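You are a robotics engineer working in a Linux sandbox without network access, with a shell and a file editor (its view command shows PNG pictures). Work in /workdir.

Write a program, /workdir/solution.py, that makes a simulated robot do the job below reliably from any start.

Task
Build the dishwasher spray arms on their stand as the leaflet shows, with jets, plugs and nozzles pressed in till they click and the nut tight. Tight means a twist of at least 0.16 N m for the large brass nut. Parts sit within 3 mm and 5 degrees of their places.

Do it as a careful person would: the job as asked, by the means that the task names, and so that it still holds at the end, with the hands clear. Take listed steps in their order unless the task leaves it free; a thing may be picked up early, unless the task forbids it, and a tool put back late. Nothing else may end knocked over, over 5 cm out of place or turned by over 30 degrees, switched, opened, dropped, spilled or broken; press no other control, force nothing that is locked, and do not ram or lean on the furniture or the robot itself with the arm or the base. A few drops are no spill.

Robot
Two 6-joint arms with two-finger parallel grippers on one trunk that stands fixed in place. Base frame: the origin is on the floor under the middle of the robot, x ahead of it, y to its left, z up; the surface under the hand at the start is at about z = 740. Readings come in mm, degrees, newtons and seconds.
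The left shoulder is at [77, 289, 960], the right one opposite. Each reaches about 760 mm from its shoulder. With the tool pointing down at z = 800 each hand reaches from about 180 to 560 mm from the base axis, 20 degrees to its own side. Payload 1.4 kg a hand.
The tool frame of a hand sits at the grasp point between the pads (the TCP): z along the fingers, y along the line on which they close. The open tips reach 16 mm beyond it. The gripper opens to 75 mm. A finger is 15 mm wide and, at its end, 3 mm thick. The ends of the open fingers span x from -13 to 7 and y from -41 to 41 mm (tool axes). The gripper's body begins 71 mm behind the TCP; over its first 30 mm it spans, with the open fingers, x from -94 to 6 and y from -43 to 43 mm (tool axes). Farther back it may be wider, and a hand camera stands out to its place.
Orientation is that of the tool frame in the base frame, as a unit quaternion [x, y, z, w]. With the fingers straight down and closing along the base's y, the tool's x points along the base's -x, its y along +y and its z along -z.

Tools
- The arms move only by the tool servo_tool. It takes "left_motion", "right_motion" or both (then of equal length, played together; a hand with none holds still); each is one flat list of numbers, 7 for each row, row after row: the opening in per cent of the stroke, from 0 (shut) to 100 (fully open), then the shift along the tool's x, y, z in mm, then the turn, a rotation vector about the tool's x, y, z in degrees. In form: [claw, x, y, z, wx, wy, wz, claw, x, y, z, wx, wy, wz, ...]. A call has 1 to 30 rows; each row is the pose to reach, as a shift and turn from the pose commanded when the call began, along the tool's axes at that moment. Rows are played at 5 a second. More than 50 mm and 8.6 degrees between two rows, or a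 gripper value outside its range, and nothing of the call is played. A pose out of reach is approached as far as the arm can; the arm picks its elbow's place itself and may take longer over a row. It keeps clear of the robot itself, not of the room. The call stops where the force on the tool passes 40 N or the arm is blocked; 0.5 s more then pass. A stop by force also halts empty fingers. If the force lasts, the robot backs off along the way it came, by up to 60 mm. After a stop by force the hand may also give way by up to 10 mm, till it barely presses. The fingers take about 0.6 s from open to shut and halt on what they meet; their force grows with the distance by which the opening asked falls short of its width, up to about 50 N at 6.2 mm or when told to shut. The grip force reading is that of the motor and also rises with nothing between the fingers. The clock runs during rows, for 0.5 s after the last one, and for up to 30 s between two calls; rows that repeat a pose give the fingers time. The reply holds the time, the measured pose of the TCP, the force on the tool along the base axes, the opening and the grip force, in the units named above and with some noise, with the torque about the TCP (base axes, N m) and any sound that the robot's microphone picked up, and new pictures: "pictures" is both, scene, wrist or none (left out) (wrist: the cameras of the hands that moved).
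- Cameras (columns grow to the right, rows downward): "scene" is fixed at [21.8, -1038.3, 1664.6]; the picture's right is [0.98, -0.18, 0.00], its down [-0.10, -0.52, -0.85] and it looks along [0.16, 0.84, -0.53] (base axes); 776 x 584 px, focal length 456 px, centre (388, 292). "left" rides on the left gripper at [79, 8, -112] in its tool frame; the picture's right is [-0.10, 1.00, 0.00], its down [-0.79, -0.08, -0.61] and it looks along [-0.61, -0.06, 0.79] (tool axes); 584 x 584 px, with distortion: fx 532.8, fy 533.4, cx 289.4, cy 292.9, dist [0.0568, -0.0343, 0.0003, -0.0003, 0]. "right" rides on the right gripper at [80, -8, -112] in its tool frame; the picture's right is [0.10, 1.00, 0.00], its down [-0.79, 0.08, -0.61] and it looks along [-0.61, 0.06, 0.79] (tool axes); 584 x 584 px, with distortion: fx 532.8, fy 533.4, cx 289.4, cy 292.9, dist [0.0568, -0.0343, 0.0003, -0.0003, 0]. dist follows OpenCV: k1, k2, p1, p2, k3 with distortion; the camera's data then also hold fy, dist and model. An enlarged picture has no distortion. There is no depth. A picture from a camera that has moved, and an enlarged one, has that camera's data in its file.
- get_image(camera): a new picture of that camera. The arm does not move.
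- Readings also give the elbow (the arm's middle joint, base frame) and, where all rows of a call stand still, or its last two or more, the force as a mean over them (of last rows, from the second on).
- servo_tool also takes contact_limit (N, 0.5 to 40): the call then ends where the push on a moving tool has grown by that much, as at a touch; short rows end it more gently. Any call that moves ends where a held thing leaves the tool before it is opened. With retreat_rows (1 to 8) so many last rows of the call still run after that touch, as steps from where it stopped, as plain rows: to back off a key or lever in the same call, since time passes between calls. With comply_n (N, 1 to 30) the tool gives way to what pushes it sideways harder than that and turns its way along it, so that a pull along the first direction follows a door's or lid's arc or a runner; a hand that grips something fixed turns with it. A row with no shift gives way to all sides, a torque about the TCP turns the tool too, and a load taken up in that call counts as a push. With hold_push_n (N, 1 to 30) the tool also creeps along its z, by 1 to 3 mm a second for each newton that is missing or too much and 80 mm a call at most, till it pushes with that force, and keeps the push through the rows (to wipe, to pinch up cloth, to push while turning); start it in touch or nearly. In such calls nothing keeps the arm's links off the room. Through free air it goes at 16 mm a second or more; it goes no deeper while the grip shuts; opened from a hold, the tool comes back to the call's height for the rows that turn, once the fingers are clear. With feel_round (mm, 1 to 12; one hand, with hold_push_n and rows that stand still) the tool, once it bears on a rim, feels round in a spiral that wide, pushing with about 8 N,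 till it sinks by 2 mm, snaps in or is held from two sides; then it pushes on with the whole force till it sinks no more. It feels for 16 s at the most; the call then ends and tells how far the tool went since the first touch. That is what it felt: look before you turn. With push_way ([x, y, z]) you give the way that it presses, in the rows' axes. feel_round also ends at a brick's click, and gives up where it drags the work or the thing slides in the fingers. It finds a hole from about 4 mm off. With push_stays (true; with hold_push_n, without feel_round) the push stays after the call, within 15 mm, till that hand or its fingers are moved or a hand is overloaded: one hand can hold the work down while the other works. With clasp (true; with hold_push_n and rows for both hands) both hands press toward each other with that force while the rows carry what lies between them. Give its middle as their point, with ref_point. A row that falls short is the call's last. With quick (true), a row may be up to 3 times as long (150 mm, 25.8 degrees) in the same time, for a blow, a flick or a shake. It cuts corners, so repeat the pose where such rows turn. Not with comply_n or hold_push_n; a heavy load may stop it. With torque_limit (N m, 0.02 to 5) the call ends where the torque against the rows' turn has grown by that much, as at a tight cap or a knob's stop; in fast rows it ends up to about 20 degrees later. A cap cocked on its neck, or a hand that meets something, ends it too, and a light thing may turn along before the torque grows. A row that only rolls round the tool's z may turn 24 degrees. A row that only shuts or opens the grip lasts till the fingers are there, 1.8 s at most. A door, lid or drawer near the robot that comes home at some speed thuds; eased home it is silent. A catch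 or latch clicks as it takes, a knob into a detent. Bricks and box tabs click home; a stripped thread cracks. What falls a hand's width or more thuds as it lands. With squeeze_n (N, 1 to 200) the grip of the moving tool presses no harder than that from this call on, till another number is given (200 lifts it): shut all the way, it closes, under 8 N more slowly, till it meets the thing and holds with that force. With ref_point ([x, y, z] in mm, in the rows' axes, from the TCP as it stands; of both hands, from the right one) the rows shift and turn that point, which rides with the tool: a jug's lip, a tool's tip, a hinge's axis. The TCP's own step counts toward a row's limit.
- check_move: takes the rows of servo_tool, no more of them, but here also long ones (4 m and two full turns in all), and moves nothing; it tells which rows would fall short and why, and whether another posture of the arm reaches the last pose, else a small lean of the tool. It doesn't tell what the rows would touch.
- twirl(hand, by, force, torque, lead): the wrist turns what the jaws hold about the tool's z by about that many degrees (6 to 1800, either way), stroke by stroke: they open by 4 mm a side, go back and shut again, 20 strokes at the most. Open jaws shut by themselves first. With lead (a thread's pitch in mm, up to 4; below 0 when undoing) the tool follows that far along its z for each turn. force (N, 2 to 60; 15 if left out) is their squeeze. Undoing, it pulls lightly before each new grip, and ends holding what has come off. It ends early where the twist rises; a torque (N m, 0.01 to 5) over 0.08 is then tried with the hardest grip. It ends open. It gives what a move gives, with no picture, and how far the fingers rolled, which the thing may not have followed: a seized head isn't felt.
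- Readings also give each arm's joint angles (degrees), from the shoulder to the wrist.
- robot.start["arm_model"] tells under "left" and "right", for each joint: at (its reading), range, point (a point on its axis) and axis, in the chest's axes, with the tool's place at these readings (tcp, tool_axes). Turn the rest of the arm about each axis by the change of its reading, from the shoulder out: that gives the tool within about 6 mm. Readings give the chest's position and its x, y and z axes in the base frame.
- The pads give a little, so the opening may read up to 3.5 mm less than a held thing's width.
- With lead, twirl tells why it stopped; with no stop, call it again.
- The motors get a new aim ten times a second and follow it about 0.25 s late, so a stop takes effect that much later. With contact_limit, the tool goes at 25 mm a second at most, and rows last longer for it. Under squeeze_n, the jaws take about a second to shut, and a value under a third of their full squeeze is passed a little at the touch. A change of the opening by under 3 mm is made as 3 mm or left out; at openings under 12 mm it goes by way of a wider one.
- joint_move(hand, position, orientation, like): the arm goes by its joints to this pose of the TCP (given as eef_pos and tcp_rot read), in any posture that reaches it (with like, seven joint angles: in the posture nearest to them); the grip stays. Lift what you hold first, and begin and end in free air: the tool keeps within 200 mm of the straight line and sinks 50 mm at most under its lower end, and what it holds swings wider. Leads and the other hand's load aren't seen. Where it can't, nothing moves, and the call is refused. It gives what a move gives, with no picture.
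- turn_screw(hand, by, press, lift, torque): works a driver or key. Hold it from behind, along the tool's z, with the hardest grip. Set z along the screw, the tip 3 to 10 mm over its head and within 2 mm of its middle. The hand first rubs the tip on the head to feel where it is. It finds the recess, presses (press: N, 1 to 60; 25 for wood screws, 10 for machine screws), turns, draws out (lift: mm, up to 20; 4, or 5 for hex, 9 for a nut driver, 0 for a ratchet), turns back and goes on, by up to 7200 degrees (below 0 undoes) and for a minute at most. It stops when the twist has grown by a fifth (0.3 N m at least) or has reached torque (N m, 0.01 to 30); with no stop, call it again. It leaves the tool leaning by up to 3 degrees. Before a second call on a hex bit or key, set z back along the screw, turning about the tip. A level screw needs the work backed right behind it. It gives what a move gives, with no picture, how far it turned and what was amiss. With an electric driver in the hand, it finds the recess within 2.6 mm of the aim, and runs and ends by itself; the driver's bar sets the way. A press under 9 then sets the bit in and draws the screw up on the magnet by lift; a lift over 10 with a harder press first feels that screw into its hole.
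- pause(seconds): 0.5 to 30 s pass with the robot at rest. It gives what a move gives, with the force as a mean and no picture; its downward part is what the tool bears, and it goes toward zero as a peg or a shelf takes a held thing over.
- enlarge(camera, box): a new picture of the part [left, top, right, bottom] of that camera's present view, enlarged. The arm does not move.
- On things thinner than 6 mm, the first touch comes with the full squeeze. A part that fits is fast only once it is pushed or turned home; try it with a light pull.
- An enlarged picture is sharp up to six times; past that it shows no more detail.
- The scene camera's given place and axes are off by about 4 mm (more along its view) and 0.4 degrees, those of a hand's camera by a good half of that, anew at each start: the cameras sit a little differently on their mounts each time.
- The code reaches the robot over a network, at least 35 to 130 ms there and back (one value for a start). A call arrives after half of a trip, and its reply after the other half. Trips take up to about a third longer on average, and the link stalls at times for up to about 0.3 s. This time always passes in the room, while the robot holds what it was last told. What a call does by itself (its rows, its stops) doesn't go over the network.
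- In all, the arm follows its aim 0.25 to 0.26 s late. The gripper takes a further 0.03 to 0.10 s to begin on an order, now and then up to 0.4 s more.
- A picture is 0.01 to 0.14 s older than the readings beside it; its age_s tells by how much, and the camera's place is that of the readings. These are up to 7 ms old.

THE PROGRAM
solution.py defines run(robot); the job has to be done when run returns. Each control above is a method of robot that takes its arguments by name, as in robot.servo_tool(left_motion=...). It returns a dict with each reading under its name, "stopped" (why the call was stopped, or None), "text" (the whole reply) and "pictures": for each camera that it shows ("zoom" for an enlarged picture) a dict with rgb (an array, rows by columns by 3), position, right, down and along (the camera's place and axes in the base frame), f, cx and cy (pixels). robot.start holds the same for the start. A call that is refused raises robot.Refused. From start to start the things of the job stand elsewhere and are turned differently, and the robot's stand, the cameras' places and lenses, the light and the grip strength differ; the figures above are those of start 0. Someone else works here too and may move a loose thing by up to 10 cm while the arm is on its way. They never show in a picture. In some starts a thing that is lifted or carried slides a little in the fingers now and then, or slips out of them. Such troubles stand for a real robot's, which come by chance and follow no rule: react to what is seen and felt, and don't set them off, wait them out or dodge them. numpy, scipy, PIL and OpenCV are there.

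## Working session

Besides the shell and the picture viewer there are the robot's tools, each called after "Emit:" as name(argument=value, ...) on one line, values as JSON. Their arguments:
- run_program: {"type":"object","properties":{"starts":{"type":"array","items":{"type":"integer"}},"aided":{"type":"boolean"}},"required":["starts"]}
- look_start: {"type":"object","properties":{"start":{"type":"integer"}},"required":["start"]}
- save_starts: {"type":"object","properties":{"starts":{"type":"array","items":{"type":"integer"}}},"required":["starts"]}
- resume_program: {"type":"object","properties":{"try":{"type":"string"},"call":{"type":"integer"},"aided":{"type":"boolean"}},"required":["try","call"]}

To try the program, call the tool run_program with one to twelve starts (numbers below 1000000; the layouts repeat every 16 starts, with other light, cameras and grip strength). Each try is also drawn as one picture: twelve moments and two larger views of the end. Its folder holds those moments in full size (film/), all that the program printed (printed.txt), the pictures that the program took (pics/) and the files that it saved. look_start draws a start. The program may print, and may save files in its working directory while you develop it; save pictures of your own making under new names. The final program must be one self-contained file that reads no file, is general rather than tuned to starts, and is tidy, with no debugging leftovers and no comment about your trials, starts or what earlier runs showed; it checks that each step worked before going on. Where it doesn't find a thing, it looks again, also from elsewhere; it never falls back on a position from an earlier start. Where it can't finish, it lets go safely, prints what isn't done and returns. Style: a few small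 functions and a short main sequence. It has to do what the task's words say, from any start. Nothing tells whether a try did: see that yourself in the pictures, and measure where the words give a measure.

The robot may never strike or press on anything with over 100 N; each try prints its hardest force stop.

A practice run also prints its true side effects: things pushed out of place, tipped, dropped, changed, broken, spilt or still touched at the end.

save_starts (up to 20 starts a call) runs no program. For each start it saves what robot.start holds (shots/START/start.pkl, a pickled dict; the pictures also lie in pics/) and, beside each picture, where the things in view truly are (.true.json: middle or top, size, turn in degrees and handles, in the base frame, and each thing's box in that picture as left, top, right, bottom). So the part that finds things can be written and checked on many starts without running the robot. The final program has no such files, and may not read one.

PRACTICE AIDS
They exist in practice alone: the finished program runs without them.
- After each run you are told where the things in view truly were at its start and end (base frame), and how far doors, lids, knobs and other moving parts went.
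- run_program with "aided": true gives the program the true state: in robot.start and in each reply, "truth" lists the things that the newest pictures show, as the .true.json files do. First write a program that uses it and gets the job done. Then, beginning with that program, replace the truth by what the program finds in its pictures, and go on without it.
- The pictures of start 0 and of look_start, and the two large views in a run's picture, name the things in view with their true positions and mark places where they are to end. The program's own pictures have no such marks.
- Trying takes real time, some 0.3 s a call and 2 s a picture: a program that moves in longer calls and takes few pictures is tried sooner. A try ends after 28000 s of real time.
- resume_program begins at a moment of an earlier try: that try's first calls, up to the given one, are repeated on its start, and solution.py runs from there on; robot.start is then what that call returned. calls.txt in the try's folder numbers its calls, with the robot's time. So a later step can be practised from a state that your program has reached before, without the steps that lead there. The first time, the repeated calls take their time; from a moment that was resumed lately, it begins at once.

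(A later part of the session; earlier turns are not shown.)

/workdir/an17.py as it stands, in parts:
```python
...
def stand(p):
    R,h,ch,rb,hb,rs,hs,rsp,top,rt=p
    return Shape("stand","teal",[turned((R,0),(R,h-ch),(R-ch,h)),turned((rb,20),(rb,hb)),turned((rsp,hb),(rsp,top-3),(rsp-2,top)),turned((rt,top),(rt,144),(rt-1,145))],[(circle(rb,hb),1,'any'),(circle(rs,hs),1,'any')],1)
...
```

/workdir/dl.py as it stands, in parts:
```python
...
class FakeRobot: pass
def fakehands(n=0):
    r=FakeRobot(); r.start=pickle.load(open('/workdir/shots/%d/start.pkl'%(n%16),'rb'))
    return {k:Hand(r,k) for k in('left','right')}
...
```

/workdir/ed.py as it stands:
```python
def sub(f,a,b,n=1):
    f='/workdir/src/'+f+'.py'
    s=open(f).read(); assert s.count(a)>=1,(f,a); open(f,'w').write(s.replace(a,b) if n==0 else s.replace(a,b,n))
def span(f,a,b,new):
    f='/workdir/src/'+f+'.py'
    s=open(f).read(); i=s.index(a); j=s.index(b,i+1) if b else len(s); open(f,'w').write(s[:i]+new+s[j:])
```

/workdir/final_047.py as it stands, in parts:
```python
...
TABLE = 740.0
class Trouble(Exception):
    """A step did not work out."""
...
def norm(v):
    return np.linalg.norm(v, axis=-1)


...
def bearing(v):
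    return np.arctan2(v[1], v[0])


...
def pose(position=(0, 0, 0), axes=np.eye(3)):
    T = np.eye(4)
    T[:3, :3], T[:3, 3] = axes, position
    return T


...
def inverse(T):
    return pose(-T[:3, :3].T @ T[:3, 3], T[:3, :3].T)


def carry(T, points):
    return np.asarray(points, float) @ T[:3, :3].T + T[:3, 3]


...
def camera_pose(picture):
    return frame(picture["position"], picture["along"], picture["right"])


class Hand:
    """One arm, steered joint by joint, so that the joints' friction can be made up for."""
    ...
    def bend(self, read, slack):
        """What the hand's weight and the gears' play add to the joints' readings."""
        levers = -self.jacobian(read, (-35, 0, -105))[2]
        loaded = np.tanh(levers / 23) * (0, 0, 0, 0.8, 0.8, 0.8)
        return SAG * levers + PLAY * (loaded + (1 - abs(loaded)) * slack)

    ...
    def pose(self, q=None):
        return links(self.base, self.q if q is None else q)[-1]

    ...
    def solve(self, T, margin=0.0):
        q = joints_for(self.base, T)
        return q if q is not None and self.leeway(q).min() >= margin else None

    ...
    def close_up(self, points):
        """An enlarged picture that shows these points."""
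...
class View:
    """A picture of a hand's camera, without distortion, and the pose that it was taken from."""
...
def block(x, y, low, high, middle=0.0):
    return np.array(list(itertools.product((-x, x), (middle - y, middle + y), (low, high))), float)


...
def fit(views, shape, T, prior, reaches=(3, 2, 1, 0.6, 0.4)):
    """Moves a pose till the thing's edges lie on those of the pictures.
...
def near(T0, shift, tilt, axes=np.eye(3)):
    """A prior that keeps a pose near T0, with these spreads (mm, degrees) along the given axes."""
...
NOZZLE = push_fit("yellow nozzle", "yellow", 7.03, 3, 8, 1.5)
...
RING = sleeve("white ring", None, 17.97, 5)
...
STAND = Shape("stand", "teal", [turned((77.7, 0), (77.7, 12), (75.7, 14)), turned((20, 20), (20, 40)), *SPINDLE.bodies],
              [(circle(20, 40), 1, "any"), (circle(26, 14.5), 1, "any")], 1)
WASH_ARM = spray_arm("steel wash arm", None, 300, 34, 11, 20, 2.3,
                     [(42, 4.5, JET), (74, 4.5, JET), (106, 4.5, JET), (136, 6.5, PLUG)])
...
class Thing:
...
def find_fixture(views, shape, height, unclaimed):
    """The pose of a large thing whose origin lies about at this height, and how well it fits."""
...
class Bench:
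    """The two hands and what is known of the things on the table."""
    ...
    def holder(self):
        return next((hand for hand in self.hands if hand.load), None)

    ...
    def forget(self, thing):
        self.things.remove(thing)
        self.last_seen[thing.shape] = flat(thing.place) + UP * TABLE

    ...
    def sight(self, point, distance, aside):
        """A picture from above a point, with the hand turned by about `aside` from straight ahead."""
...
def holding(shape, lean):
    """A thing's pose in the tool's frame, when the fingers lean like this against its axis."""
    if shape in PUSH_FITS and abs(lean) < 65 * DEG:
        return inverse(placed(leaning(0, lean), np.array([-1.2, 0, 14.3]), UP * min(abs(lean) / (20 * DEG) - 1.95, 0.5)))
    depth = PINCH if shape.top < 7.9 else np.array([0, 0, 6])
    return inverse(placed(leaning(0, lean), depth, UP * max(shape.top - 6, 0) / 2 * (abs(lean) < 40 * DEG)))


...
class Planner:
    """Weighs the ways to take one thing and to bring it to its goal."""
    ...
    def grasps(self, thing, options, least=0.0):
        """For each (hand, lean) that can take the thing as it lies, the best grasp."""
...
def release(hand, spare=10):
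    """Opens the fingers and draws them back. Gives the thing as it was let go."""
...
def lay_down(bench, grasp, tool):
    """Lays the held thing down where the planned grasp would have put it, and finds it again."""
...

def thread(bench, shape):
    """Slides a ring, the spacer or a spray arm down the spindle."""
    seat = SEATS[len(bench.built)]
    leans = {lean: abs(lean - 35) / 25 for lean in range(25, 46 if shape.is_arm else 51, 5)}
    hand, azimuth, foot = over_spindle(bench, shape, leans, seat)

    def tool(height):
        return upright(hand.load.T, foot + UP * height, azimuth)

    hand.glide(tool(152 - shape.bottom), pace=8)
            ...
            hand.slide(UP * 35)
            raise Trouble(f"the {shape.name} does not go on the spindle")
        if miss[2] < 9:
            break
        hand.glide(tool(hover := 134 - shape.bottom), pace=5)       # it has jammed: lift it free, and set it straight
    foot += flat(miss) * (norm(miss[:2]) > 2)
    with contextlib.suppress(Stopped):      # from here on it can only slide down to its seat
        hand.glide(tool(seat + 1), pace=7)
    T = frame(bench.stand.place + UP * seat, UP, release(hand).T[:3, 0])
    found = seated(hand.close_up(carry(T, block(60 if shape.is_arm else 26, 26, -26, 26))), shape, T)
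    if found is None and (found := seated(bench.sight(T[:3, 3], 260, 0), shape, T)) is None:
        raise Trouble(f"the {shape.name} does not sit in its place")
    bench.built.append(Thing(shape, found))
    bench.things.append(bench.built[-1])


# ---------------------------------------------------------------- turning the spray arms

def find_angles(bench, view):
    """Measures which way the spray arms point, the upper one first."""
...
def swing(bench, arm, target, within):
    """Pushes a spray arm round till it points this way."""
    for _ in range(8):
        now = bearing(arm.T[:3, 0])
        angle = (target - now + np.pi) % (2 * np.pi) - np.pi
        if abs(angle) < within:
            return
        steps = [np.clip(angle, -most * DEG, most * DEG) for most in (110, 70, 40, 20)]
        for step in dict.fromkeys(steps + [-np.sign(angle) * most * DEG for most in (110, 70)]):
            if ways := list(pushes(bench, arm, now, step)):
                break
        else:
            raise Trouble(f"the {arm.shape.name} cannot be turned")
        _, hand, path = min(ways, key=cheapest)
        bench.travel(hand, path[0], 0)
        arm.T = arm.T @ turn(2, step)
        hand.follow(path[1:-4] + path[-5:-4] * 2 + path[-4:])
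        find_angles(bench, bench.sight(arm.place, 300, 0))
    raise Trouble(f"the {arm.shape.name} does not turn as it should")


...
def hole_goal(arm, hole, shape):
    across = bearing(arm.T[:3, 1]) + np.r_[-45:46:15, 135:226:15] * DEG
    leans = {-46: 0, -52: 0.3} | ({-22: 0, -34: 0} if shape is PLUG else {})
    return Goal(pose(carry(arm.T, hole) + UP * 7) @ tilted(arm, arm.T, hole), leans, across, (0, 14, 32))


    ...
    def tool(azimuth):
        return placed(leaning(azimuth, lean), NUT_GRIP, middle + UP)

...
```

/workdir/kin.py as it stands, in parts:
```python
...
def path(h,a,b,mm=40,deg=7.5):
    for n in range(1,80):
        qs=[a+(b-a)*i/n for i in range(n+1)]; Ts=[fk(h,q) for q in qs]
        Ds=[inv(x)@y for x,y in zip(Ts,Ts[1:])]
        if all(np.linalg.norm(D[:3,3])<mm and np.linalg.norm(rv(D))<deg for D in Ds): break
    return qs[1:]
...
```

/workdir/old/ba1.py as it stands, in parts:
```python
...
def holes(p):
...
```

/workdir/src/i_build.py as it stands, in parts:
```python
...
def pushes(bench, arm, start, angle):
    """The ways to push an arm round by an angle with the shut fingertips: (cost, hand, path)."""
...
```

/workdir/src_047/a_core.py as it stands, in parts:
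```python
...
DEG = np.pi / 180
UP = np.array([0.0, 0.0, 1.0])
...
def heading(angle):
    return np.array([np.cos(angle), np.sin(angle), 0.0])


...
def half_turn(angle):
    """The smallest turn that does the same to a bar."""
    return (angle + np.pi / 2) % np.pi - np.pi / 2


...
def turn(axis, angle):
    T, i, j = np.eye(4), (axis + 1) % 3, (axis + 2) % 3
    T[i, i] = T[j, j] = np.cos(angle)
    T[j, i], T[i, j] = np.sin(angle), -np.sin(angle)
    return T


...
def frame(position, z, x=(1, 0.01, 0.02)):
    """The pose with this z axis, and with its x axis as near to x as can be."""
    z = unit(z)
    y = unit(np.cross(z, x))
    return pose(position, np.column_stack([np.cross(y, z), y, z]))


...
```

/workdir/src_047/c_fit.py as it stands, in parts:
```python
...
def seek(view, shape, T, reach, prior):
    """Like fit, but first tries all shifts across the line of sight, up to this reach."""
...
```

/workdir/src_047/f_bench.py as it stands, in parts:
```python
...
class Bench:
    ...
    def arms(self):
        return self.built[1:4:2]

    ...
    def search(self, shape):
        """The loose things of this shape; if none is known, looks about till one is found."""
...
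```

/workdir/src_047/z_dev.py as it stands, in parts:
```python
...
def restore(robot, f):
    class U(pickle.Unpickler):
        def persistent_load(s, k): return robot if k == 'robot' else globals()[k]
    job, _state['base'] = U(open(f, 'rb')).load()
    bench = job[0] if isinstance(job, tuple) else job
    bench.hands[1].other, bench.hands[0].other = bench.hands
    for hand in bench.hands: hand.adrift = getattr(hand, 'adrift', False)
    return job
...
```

View /workdir/v/m.png

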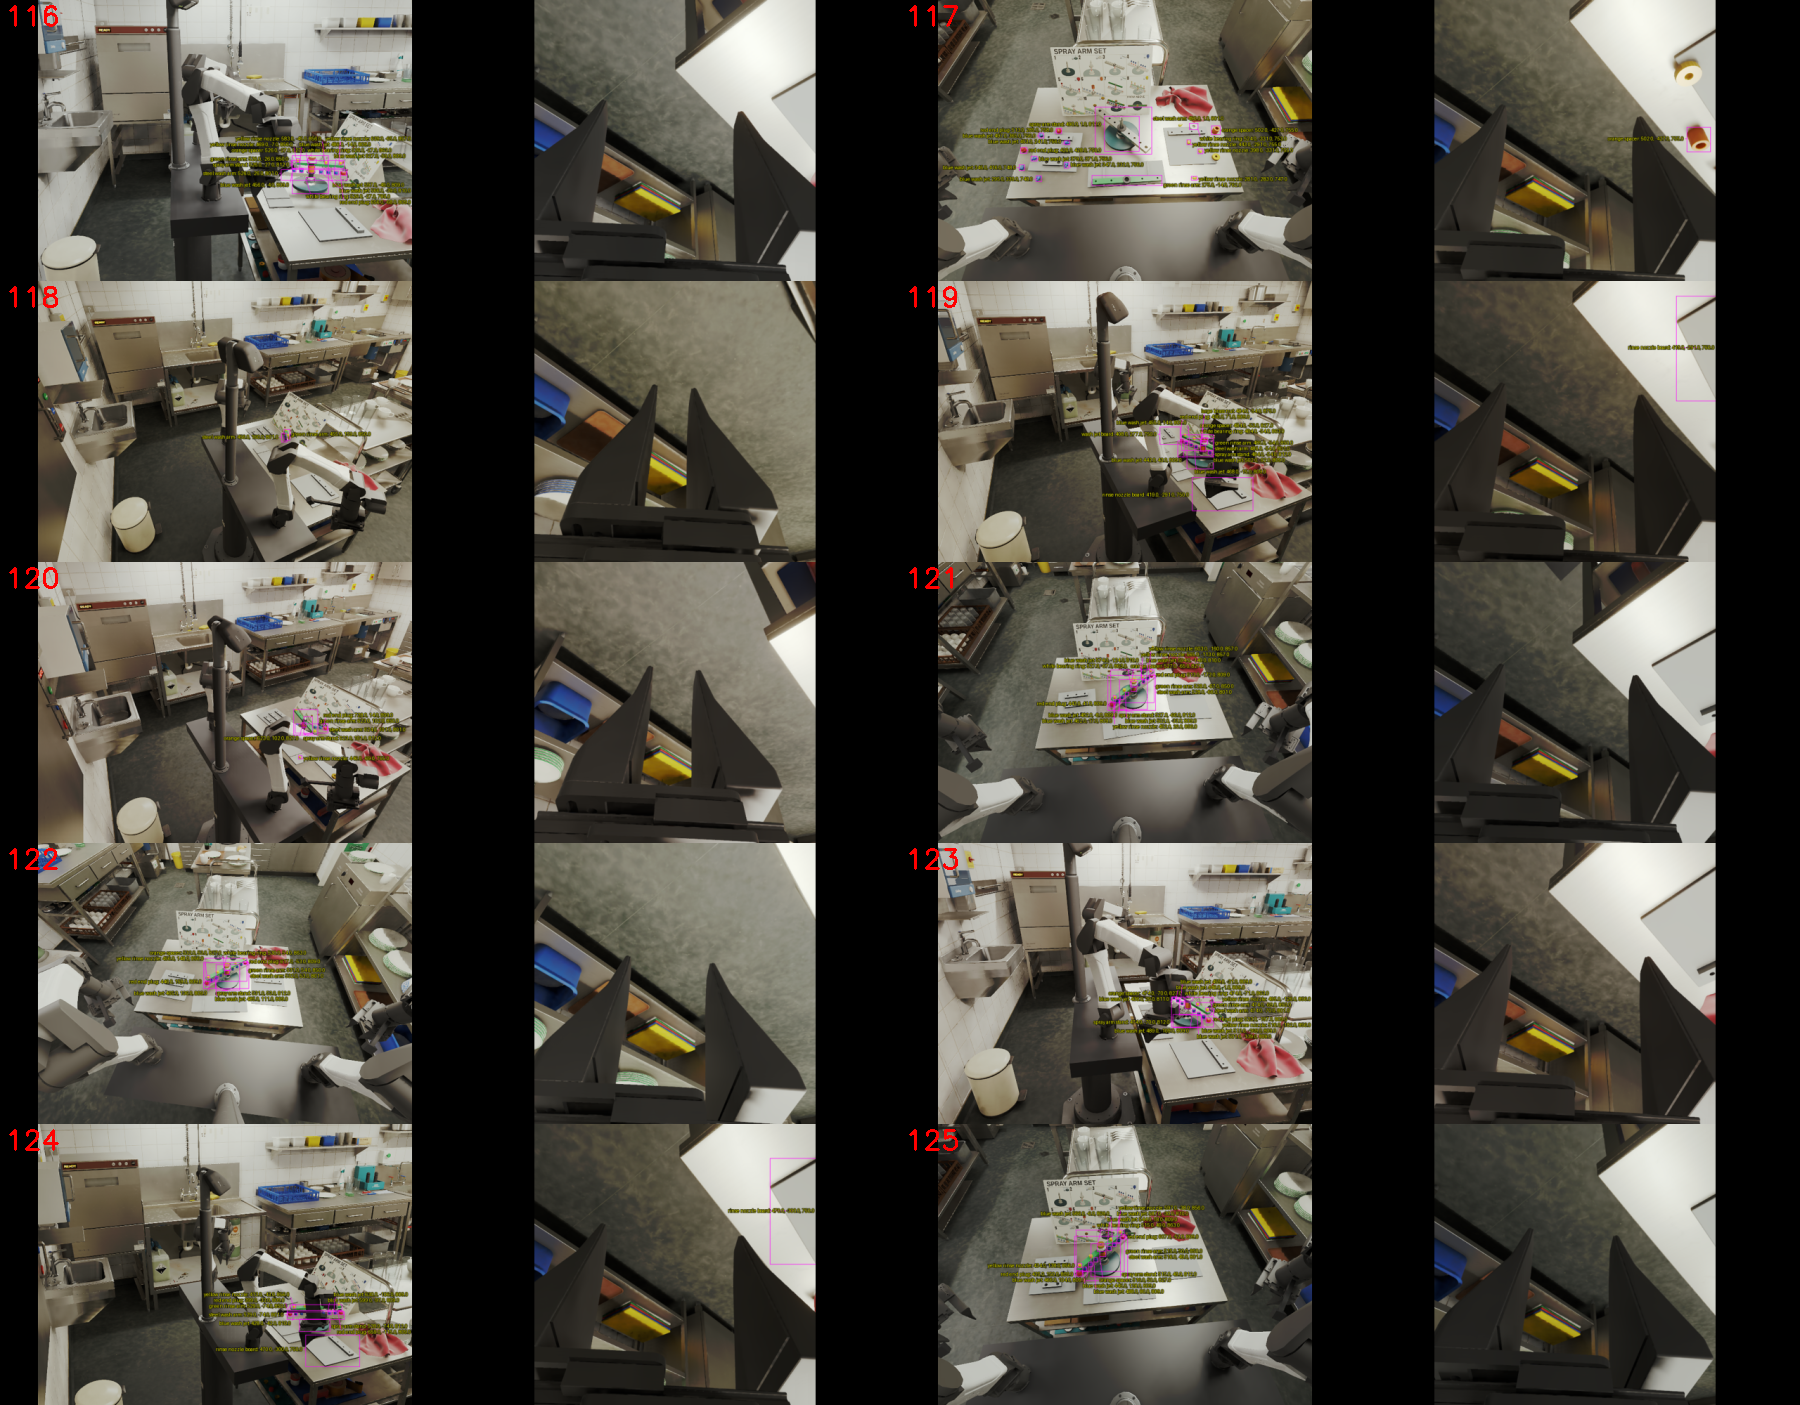

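```bash
cd /workdir && python - <<'EOF'
import cv2,numpy as np,glob,os,re
def pics(s): return sorted(glob.glob(f'runs/048_start{s}/pics/*.png'),key=lambda f:int(os.path.basename(f).split('_')[0]))[3:]
def calls(s): return [int(l.split()[0]) for l in open(f'runs/048_start{s}/calls.txt') if re.search('enlarge|get_image',l)]
def lab(f,t,n=400):
    im=cv2.resize(cv2.imread(f),(n,n),interpolation=cv2.INTER_AREA); cv2.putText(im,t,(4,20),0,.6,(0,0,255),2); return im
ims=[lab(pics(s)[-1],str(s),450) for s in (116,118,119,121,122,123,124,125)]
cv2.imwrite('v/m.png',np.vstack([np.hstack(ims[i:i+4]) for i in (0,4)]))
P=list(zip(calls(117),pics(117))); A=[lab(f,f'117 c{c}',300) for c,f in P if 120<=c<=190][:18]
Q=list(zip(calls(120),pics(120))); A+=[A[0]*0]*(18-len(A))+[lab(f,f'120 c{c}',300) for c,f in Q[-30:-18]]
cv2.imwrite('v/n.png',np.vstack([np.hstack(A[i:i+6]) for i in range(0,30,6)]))
print([ (c,os.path.basename(f)) for c,f in P if 120<=c<=190]); print([c for c,f in Q[-30:]])
EOF
```

```text
[(122, '145_zoom.png'), (124, '148_zoom.png'), (135, '160_zoom.png'), (138, '163_left.png'), (140, '166_left.png'), (143, '169_right.png'), (146, '173_left.png'), (149, '176_right.png'), (151, '178_right.png'), (152, '179_zoom.png'), (154, '182_right.png'), (157, '185_left.png'), (160, '189_right.png'), (163, '192_left.png'), (166, '196_right.png'), (168, '198_right.png'), (169, '199_zoom.png'), (172, '203_left.png'), (174, '205_left.png'), (176, '207_left.png'), (178, '209_left.png'), (180, '211_left.png'), (182, '213_left.png'), (184, '216_left.png'), (187, '219_right.png'), (190, '223_left.png')]
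[744, 748, 753, 758, 763, 766, 771, 776, 780, 784, 787, 792, 796, 800, 805, 808, 813, 818, 823, 827, 831, 835, 840, 843, 846, 849, 852, 855, 858, 863]
```

View /workdir/v/m.png

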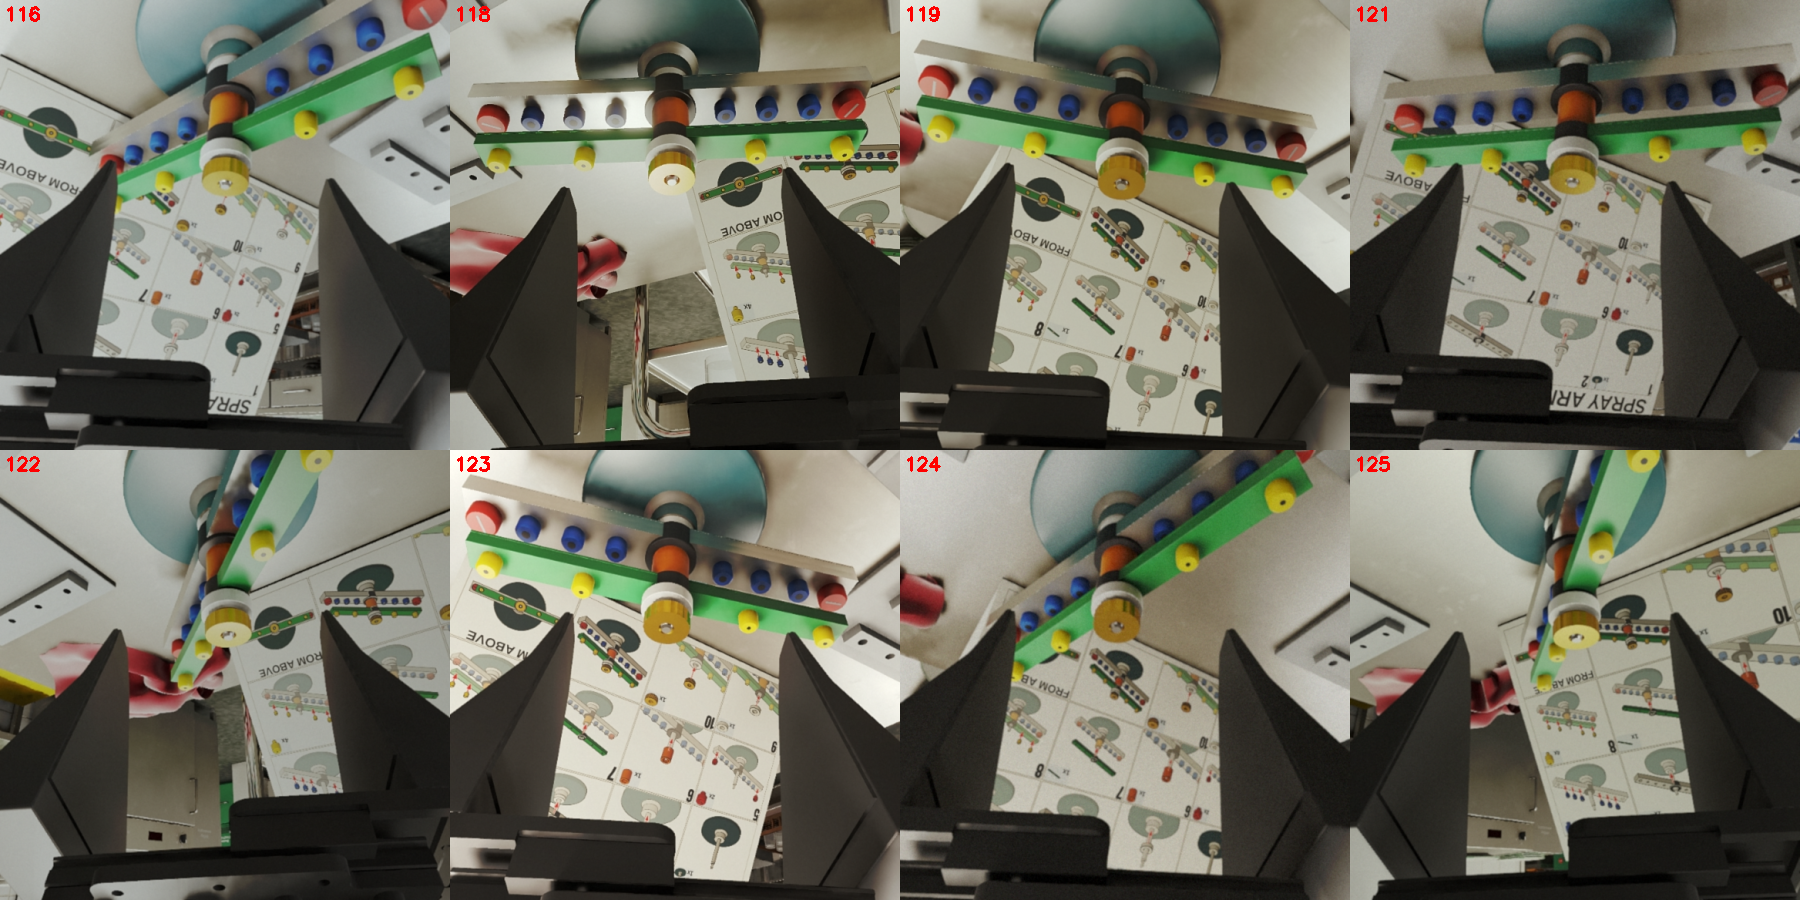

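View /workdir/v/n.png

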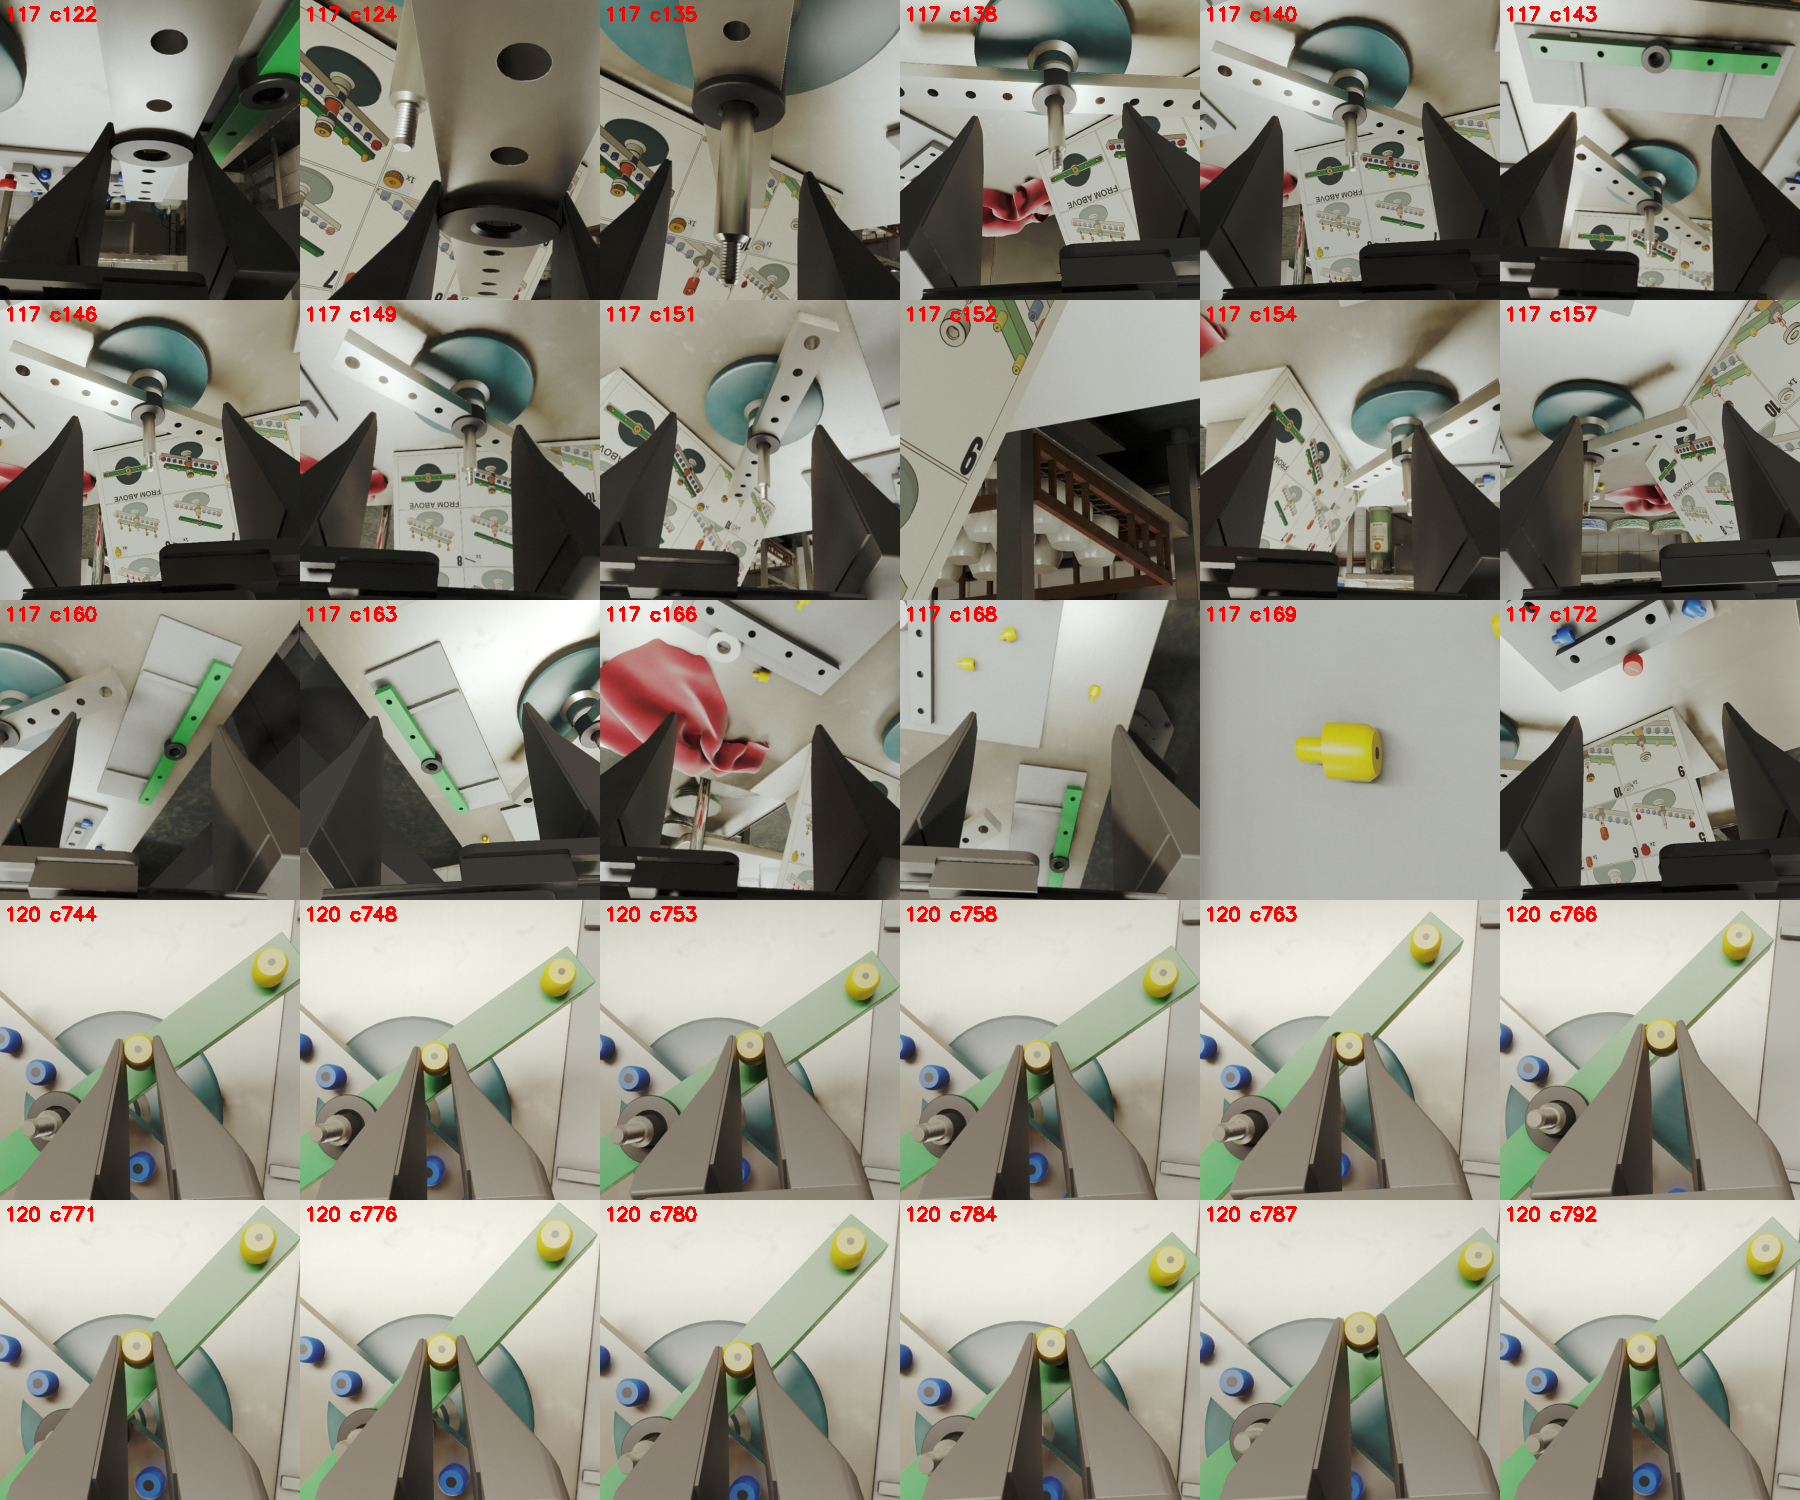

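```bash
cd /workdir && for d in runs/04[456]_*; do awk '/===== 4 /{f=1} /===== 5 /{f=0} f&&/ seated /{print $NF}' $d/notes.txt; done | sort | tr '\n' ' '; echo; sed -n '/^class View/,/def pixels/p' src/b_view.py; sed -n '/^def seek/,/^def /p' src/c_fit.py; cat > q53.py <<'EOF'
exec(open('/workdir/dl.py').read())
B,_=restore(FakeRobot(),'/workdir/runs/046_start104/cp_17.pkl')
st,gr=B.arms(); print(B.stand.place)
st.T=frame(st.place,UP,heading(-40*DEG)); gr.T=frame(gr.place,UP,heading(-105*DEG))
for ang in (-70,-30,30,70): print(ang,collections.Counter(w[1].name for w in pushes(B,gr,-105*DEG,ang*DEG)),flush=True)
EOF
timeout 40 python q53.py
```

```text
0.45 0.45 0.46 0.48 0.49 0.49 0.5 0.5 0.5 0.5 0.51 0.51 0.51 0.51 0.51 0.51 0.51 0.51 0.52 0.52 0.52 0.52 0.52 0.52 0.53 0.53 0.53 0.54 0.54 0.54 0.54 0.55 0.56 0.56 0.57 0.59 
class View:
    """A picture of a hand's camera, without distortion, and the pose that it was taken from."""

    def __init__(self, hand, picture):
        self.hand, self.opening = hand, hand.opening
        self.rgb = np.ascontiguousarray(picture["rgb"])
        self.focal = np.array([picture["f"], picture.get("fy", picture["f"])])
        self.centre = np.array([picture["cx"], picture["cy"]]) - 0.5
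        if "dist" in picture:
            K = np.vstack([np.column_stack([np.diag(self.focal), self.centre]), UP])
            maps = cv2.initUndistortRectifyMap(K, np.array(picture["dist"], float), None, K, self.rgb.shape[1::-1], 5)
            self.rgb = cv2.remap(self.rgb, *maps, cv2.INTER_LINEAR, borderMode=cv2.BORDER_REPLICATE)
        self.smooth = cv2.GaussianBlur(np.float32(self.rgb), (0, 0), 0.8)
        axes = (camera_pose(picture) @ inverse(hand.given_mount))[:3, :3]      # finer than the joints' readings
        read = joints_for(hand.origin, pose(hand.reply[hand.name + "_eef_pos"], axes))
        hand.read = hand.read if read is None else read
        self.read = hand.read + hand.bend(hand.read, hand.slack)
        self.locate()
        self.unmask()

    def unmask(self, margin=2.5):
        """Marks all of the picture as free but for the hand and what it holds."""
        self.free = np.ones(self.rgb.shape[:2], np.uint8)
        for part, side in itertools.product((FINGER, FINGER_ROOT, PALM), (-1, 1)):
            self.fill(self.free, carry(self.tool, (part + (0, self.opening / 2, 0)) * (1, side, 1)), 0)
        if load := self.hand.load:
            self.hide(load.shape, self.tool @ load.T, margin)

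    def locate(self):
        self.tool = self.hand.pose(self.read + self.hand.offsets)
        self.camera = self.tool @ self.hand.mount
        self.eye = self.camera[:3, 3]

    def pixels(self, points):
def seek(view, shape, T, reach, prior):
    """Like fit, but first tries all shifts across the line of sight, up to this reach."""
    points, normals, _ = edge_points(view, shape, T)
    if len(points) < 8:
        return T, 0.0
    step, steps = reach / 24, np.arange(-24, 25)
    axes = frame(view.eye, T[:3, 3] - view.eye)[:3, :2]
    shifts = np.dstack(np.meshgrid(steps, steps)).reshape(-1, 2) * step @ axes.T
    pixels = view.pixels(carry(T, points) + shifts[:, None])
    blur = max(step * view.scale(T[:3, 3]) * 0.8, 1)
    image = cv2.GaussianBlur(view.smooth, (0, 0), blur) * blur / 3
    across, down = (sample(cv2.Sobel(image, -1, *order), pixels) for order in ((1, 0), (0, 1)))
    a, b = normals[:, :1], normals[:, 1:]
    strength = np.maximum(norm(across * a + down * b) - norm(down * a - across * b), 0) * sample(view.free, pixels, cv2.INTER_NEAREST)
    total = np.float32(np.mean(strength / (strength + 14), axis=1)).reshape(len(steps), -1)
    peaks = (total * (total == cv2.dilate(total, np.ones((5, 5))))).ravel()
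    fits = [fit([view], shape, pose(shifts[i]) @ T, prior, (max(3 * step, 1.2), 1, 0.6, 0.4, 0.3))
            for i in np.argsort(-peaks)[:3] if peaks[i] >= 0.75 * peaks.max()]
    return max(fits, key=best_fit)


def near(T0, shift, tilt, axes=np.eye(3)):
[619.18 103.42 739.91]
-70 Counter({'left': 1})
-30 Counter({'left': 3})
30 Counter({'left': 2, 'right': 1})
70 Counter({'left': 1})
```

```bash
cd /workdir && cat > e51.py <<'EOF'
from ed import *
sub('i_build','''        else:
            raise Trouble(f"the {arm.shape.name} cannot be turned")
''','''        else:
            if not (holder := bench.holder()):
                raise Trouble(f"the {arm.shape.name} cannot be turned")
            lay_down(bench, *holder.taken)      # frees the other hand for the push
            continue
''')
span('i_build','''    T = frame(bench.stand.place + UP * seat, UP, release(hand).T[:3, 0])''','''

# ---------------------------------------------------------------- turning the spray arms''','''    check_seat(bench, hand, shape, frame(bench.stand.place + UP * seat, UP, release(hand).T[:3, 0]))
''')
sub('i_build','''def thread(bench, shape):
''','''def check_seat(bench, hand, shape, T):
    """Looks, from several sides if need be, whether a thing sits here on the spindle, and notes it as built in."""
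    found = seated(hand.close_up(carry(T, block(60 if shape.is_arm else 26, 26, -26, 26))), shape, T)
    for aside in (0, 0.9, -0.9):
        if found is None:
            found = seated(bench.sight(T[:3, 3], 260, aside), shape, T)
    bench.built.append(Thing(shape, T if found is None else found))
    bench.things.append(bench.built[-1])
    if found is not None:
        return
    if shape.is_arm:    # it may have swung as it was let go: look for it at all angles
        with contextlib.suppress(Trouble):
            return find_stand(bench)
    bench.forget(bench.built.pop())
    raise Trouble(f"the {shape.name} does not sit in its place")


def thread(bench, shape):
''')
EOF
python e51.py; cat src/[a-w]_*.py | grep -v '#D$' > cand.py; diff final_047.py cand.py
cat > q54.py <<'EOF'
exec(open('/workdir/dl.py').read())
import json
# the all-angle search on the pictures of the seated wash arm
for n in ('163_left','166_left','173_left','176_right'):
    f='/workdir/runs/048_start117/pics/'+n; p=json.load(open(f+'.json')); p['rgb']=cv2.imread(f+'.png')[...,::-1].copy()
    h=fakehands(5)[n.split('_')[1]]; tool=camera_pose(p)@inverse(h.given_mount); h.reply=dict(h.reply); h.reply[h.name+'_eef_pos']=tool[:3,3]
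    v=View(h,p); T,s=find_fixture([v],STAND,TABLE,lambda P: norm(P-(490,1,740))<160)
    T,s=fit([v],STAND,T,near(T,(8,8,8),(3,3,3)),(5,2.5,1.5,1))
    b=type('B',(),{})(); arm=Thing(WASH_ARM,pose(carry(T,UP*61))); b.arms=lambda:[arm]
    def note(*a):
        if a[0]=='angle': print(n,round(s,2),T[:3,3].round(0),*a,flush=True)
    def show(*a,**k): pass
    try: find_angles(b,v)
    except Trouble as e: print(e)
EOF
cat > q55.py <<'EOF'
exec(open('/workdir/dl.py').read())
def note(*a): pass
def tr(*a): pass
def play(self,aims,**lim): self.aim=self.sent=list(aims)[-1]
def follow(self,path,**lim):
    if any(q is None for q in path): raise Trouble('reach')
    self.read=path[-1]-self.offsets-self.bend(path[-1]-self.offsets,self.slack)
Hand.play,Hand.follow,Hand.picture=play,follow,lambda *a:None
Hand.settle=lambda self,T,*a,**k:(self.follow([self.solve(T,-5*DEG)]),0.2)[1]
def load(cp): return restore(FakeRobot(),'/workdir/runs/046_start104/cp_%02d.pkl'%cp)[0]
for shape,good,stand in ((WASH_ARM,0,1),(WASH_ARM,2,1),(WASH_ARM,9,1),(WASH_ARM,9,0),(RING,9,1)):
    B=load(4); n=itertools.count()
    def seated(v,s,T): return T if next(n)>=good else None
    def find_stand(b):
        if not stand: raise Trouble('x')
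    try: check_seat(B,B.hands[0],shape,pose(B.stand.place+UP*61)); r='ok'
    except Trouble as e: r=e
    print(shape.name,good,stand,r,next(n),[t.shape.name for t in B.built],all(t in B.things for t in B.built),flush=True)
B=load(17); st,gr=B.arms(); st.T=frame(st.place,UP,heading(-40*DEG)); gr.T=frame(gr.place,UP,heading(-105*DEG))
h=B.hands[0]; h.load=Thing(NOZZLE,holding(NOZZLE,-46*DEG)); h.gap=0
part=frame(np.array([446,-69,755.]),heading(-170*DEG),UP); P=Planner(B,NOZZLE,hole_goal(gr,gr.shape.holes[0][0],NOZZLE)); P.subject=None
g=P.grasps(Thing(NOZZLE,part),[(h,-46)])[h,-46]; h.taken=(g,part@inverse(g.held))
Bench.identify=lambda *a:print('laid down'); Bench.anchor=lambda s:None
def find_angles(b,v): print('pushed to',round(bearing(gr.T[:3,0])/DEG),flush=True)
swing(B,gr,-175*DEG,7*DEG); print(B.holder())
EOF
(timeout 70 python q54.py > /tmp/o1 2>&1) & timeout 70 python q55.py 2>&1 | tail -14; wait; tail -8 /tmp/o1
```

```text
1707a1708,1724
> def check_seat(bench, hand, shape, T):
>     """Looks, from several sides if need be, whether a thing sits here on the spindle, and notes it as built in."""
>     found = seated(hand.close_up(carry(T, block(60 if shape.is_arm else 26, 26, -26, 26))), shape, T)
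>     for aside in (0, 0.9, -0.9):
>         if found is None:
>             found = seated(bench.sight(T[:3, 3], 260, aside), shape, T)
>     bench.built.append(Thing(shape, T if found is None else found))
>     bench.things.append(bench.built[-1])
>     if found is not None:
>         return
>     if shape.is_arm:    # it may have swung as it was let go: look for it at all angles
>         with contextlib.suppress(Trouble):
>             return find_stand(bench)
>     bench.forget(bench.built.pop())
>     raise Trouble(f"the {shape.name} does not sit in its place")
> 
> 
1732,1737c1749
<     T = frame(bench.stand.place + UP * seat, UP, release(hand).T[:3, 0])
<     found = seated(hand.close_up(carry(T, block(60 if shape.is_arm else 26, 26, -26, 26))), shape, T)
<     if found is None and (found := seated(bench.sight(T[:3, 3], 260, 0), shape, T)) is None:
<         raise Trouble(f"the {shape.name} does not sit in its place")
<     bench.built.append(Thing(shape, found))
<     bench.things.append(bench.built[-1])
---
>     check_seat(bench, hand, shape, frame(bench.stand.place + UP * seat, UP, release(hand).T[:3, 0]))
1802c1814,1817
<             raise Trouble(f"the {arm.shape.name} cannot be turned")
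---
>             if not (holder := bench.holder()):
>                 raise Trouble(f"the {arm.shape.name} cannot be turned")
>             lay_down(bench, *holder.taken)      # frees the other hand for the push
>             continue
steel wash arm 0 1 ok 1 ['white ring', 'steel wash arm'] True
steel wash arm 2 1 ok 3 ['white ring', 'steel wash arm'] True
steel wash arm 9 1 ok 4 ['white ring', 'steel wash arm'] True
steel wash arm 9 0 the steel wash arm does not sit in its place 4 ['white ring'] True
white ring 9 1 the white ring does not sit in its place 4 ['white ring'] True
laid down
pushed to -175
None
163_left 0.33 [475.   8. 732.] angle steel wash arm 44.313790458478834 [-0.89  3.03  1.02] 0.743433387308856
166_left 0.2 [456.  13. 739.] angle steel wash arm 7.789905706705957 [3.47 0.38 0.14] 0.17014590794632006
the steel wash arm was not seen on the stand
173_left 0.23 [458.  12. 738.] angle steel wash arm 8.038907089923509 [1.81 0.53 0.23] 0.17369715960540552
the steel wash arm was not seen on the stand
176_right 0.18 [474.   2. 735.] angle steel wash arm 15.936766118946469 [-2.19  0.14 -0.16] 0.16468305791423815
the steel wash arm was not seen on the stand
```

```bash
cd /workdir && cat > q56.py <<'EOF'
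exec(open('/workdir/dl.py').read())
import json
def note(*a): pass
def show(*a,**k): pass
def tr(*a): pass
def get(n,name,opening):
    f='/workdir/runs/048_start117/pics/'+n; p=json.load(open(f+'.json')); p['rgb']=cv2.imread(f+'.png')[...,::-1].copy()
    h=fakehands(5)[name]; tool=camera_pose(p)@inverse(h.given_mount); h.reply=dict(h.reply); h.reply[h.name+'_eef_pos']=tool[:3,3]; h.opening=opening
    return View(h,p),tool
for n in ('148_zoom','160_zoom'):
    for name in ('left','right'):
        v,tool=get(n,name,50); print(n,name,'bar along',round(half_turn(bearing(tool[:3,1])-np.pi/2)/DEG,1),tool[:3,3].round(0))
v,_=get('163_left','left',75)
T,s=find_fixture([v],STAND,TABLE,lambda P: norm(P-(490,1,740))<160); T,s=fit([v],STAND,T,near(T,(8,8,8),(3,3,3)),(5,2.5,1.5,1))
A=pose(carry(T,UP*61)+(-0.9,3,1))@turn(2,44.3*DEG)
for a in (0,2,4,6,9):
    S=A@turn(2,a*DEG); F,sc=seek(v,WASH_ARM,S,8,near(S,(3,3,3),(2,2,3))); print('start off by',a,round(sc,2),(F-S)[:3,3].round(1),flush=True)
EOF
timeout 60 python q56.py 2>&1 | tail -12
```

```text
148_zoom left bar along 50.4 [464.  23. 911.]
148_zoom right bar along 41.1 [464.  22. 912.]
160_zoom left bar along 50.1 [479.  -9. 856.]
160_zoom right bar along 40.9 [479. -10. 857.]
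start off by 0 0.7 [-0.1  0.2  0.2]
start off by 2 0.7 [-0.1  0.2  0.2]
start off by 4 0.7 [-0.1  0.2  0.2]
start off by 6 0.7 [-0.1  0.2  0.2]
start off by 9 0.24 [ 1.5 -0.9 -2.2]
```

```bash
cd /workdir && cp cand.py solution.py && timeout 30 python chk.py | grep -v 'unused local\|top [a-z]*$\|^while'; python -c "import solution; print(solution.run)"; grep -n '#D\|start [0-9]\|run 0' solution.py | head; cat runs/048_start119/printed.txt runs/048_start122/printed.txt | grep -c 'left the tool'
```

```text
['print(', 'print(', 'print('] 2202 144
<function run at 0x7f8138d668e0>
2
```

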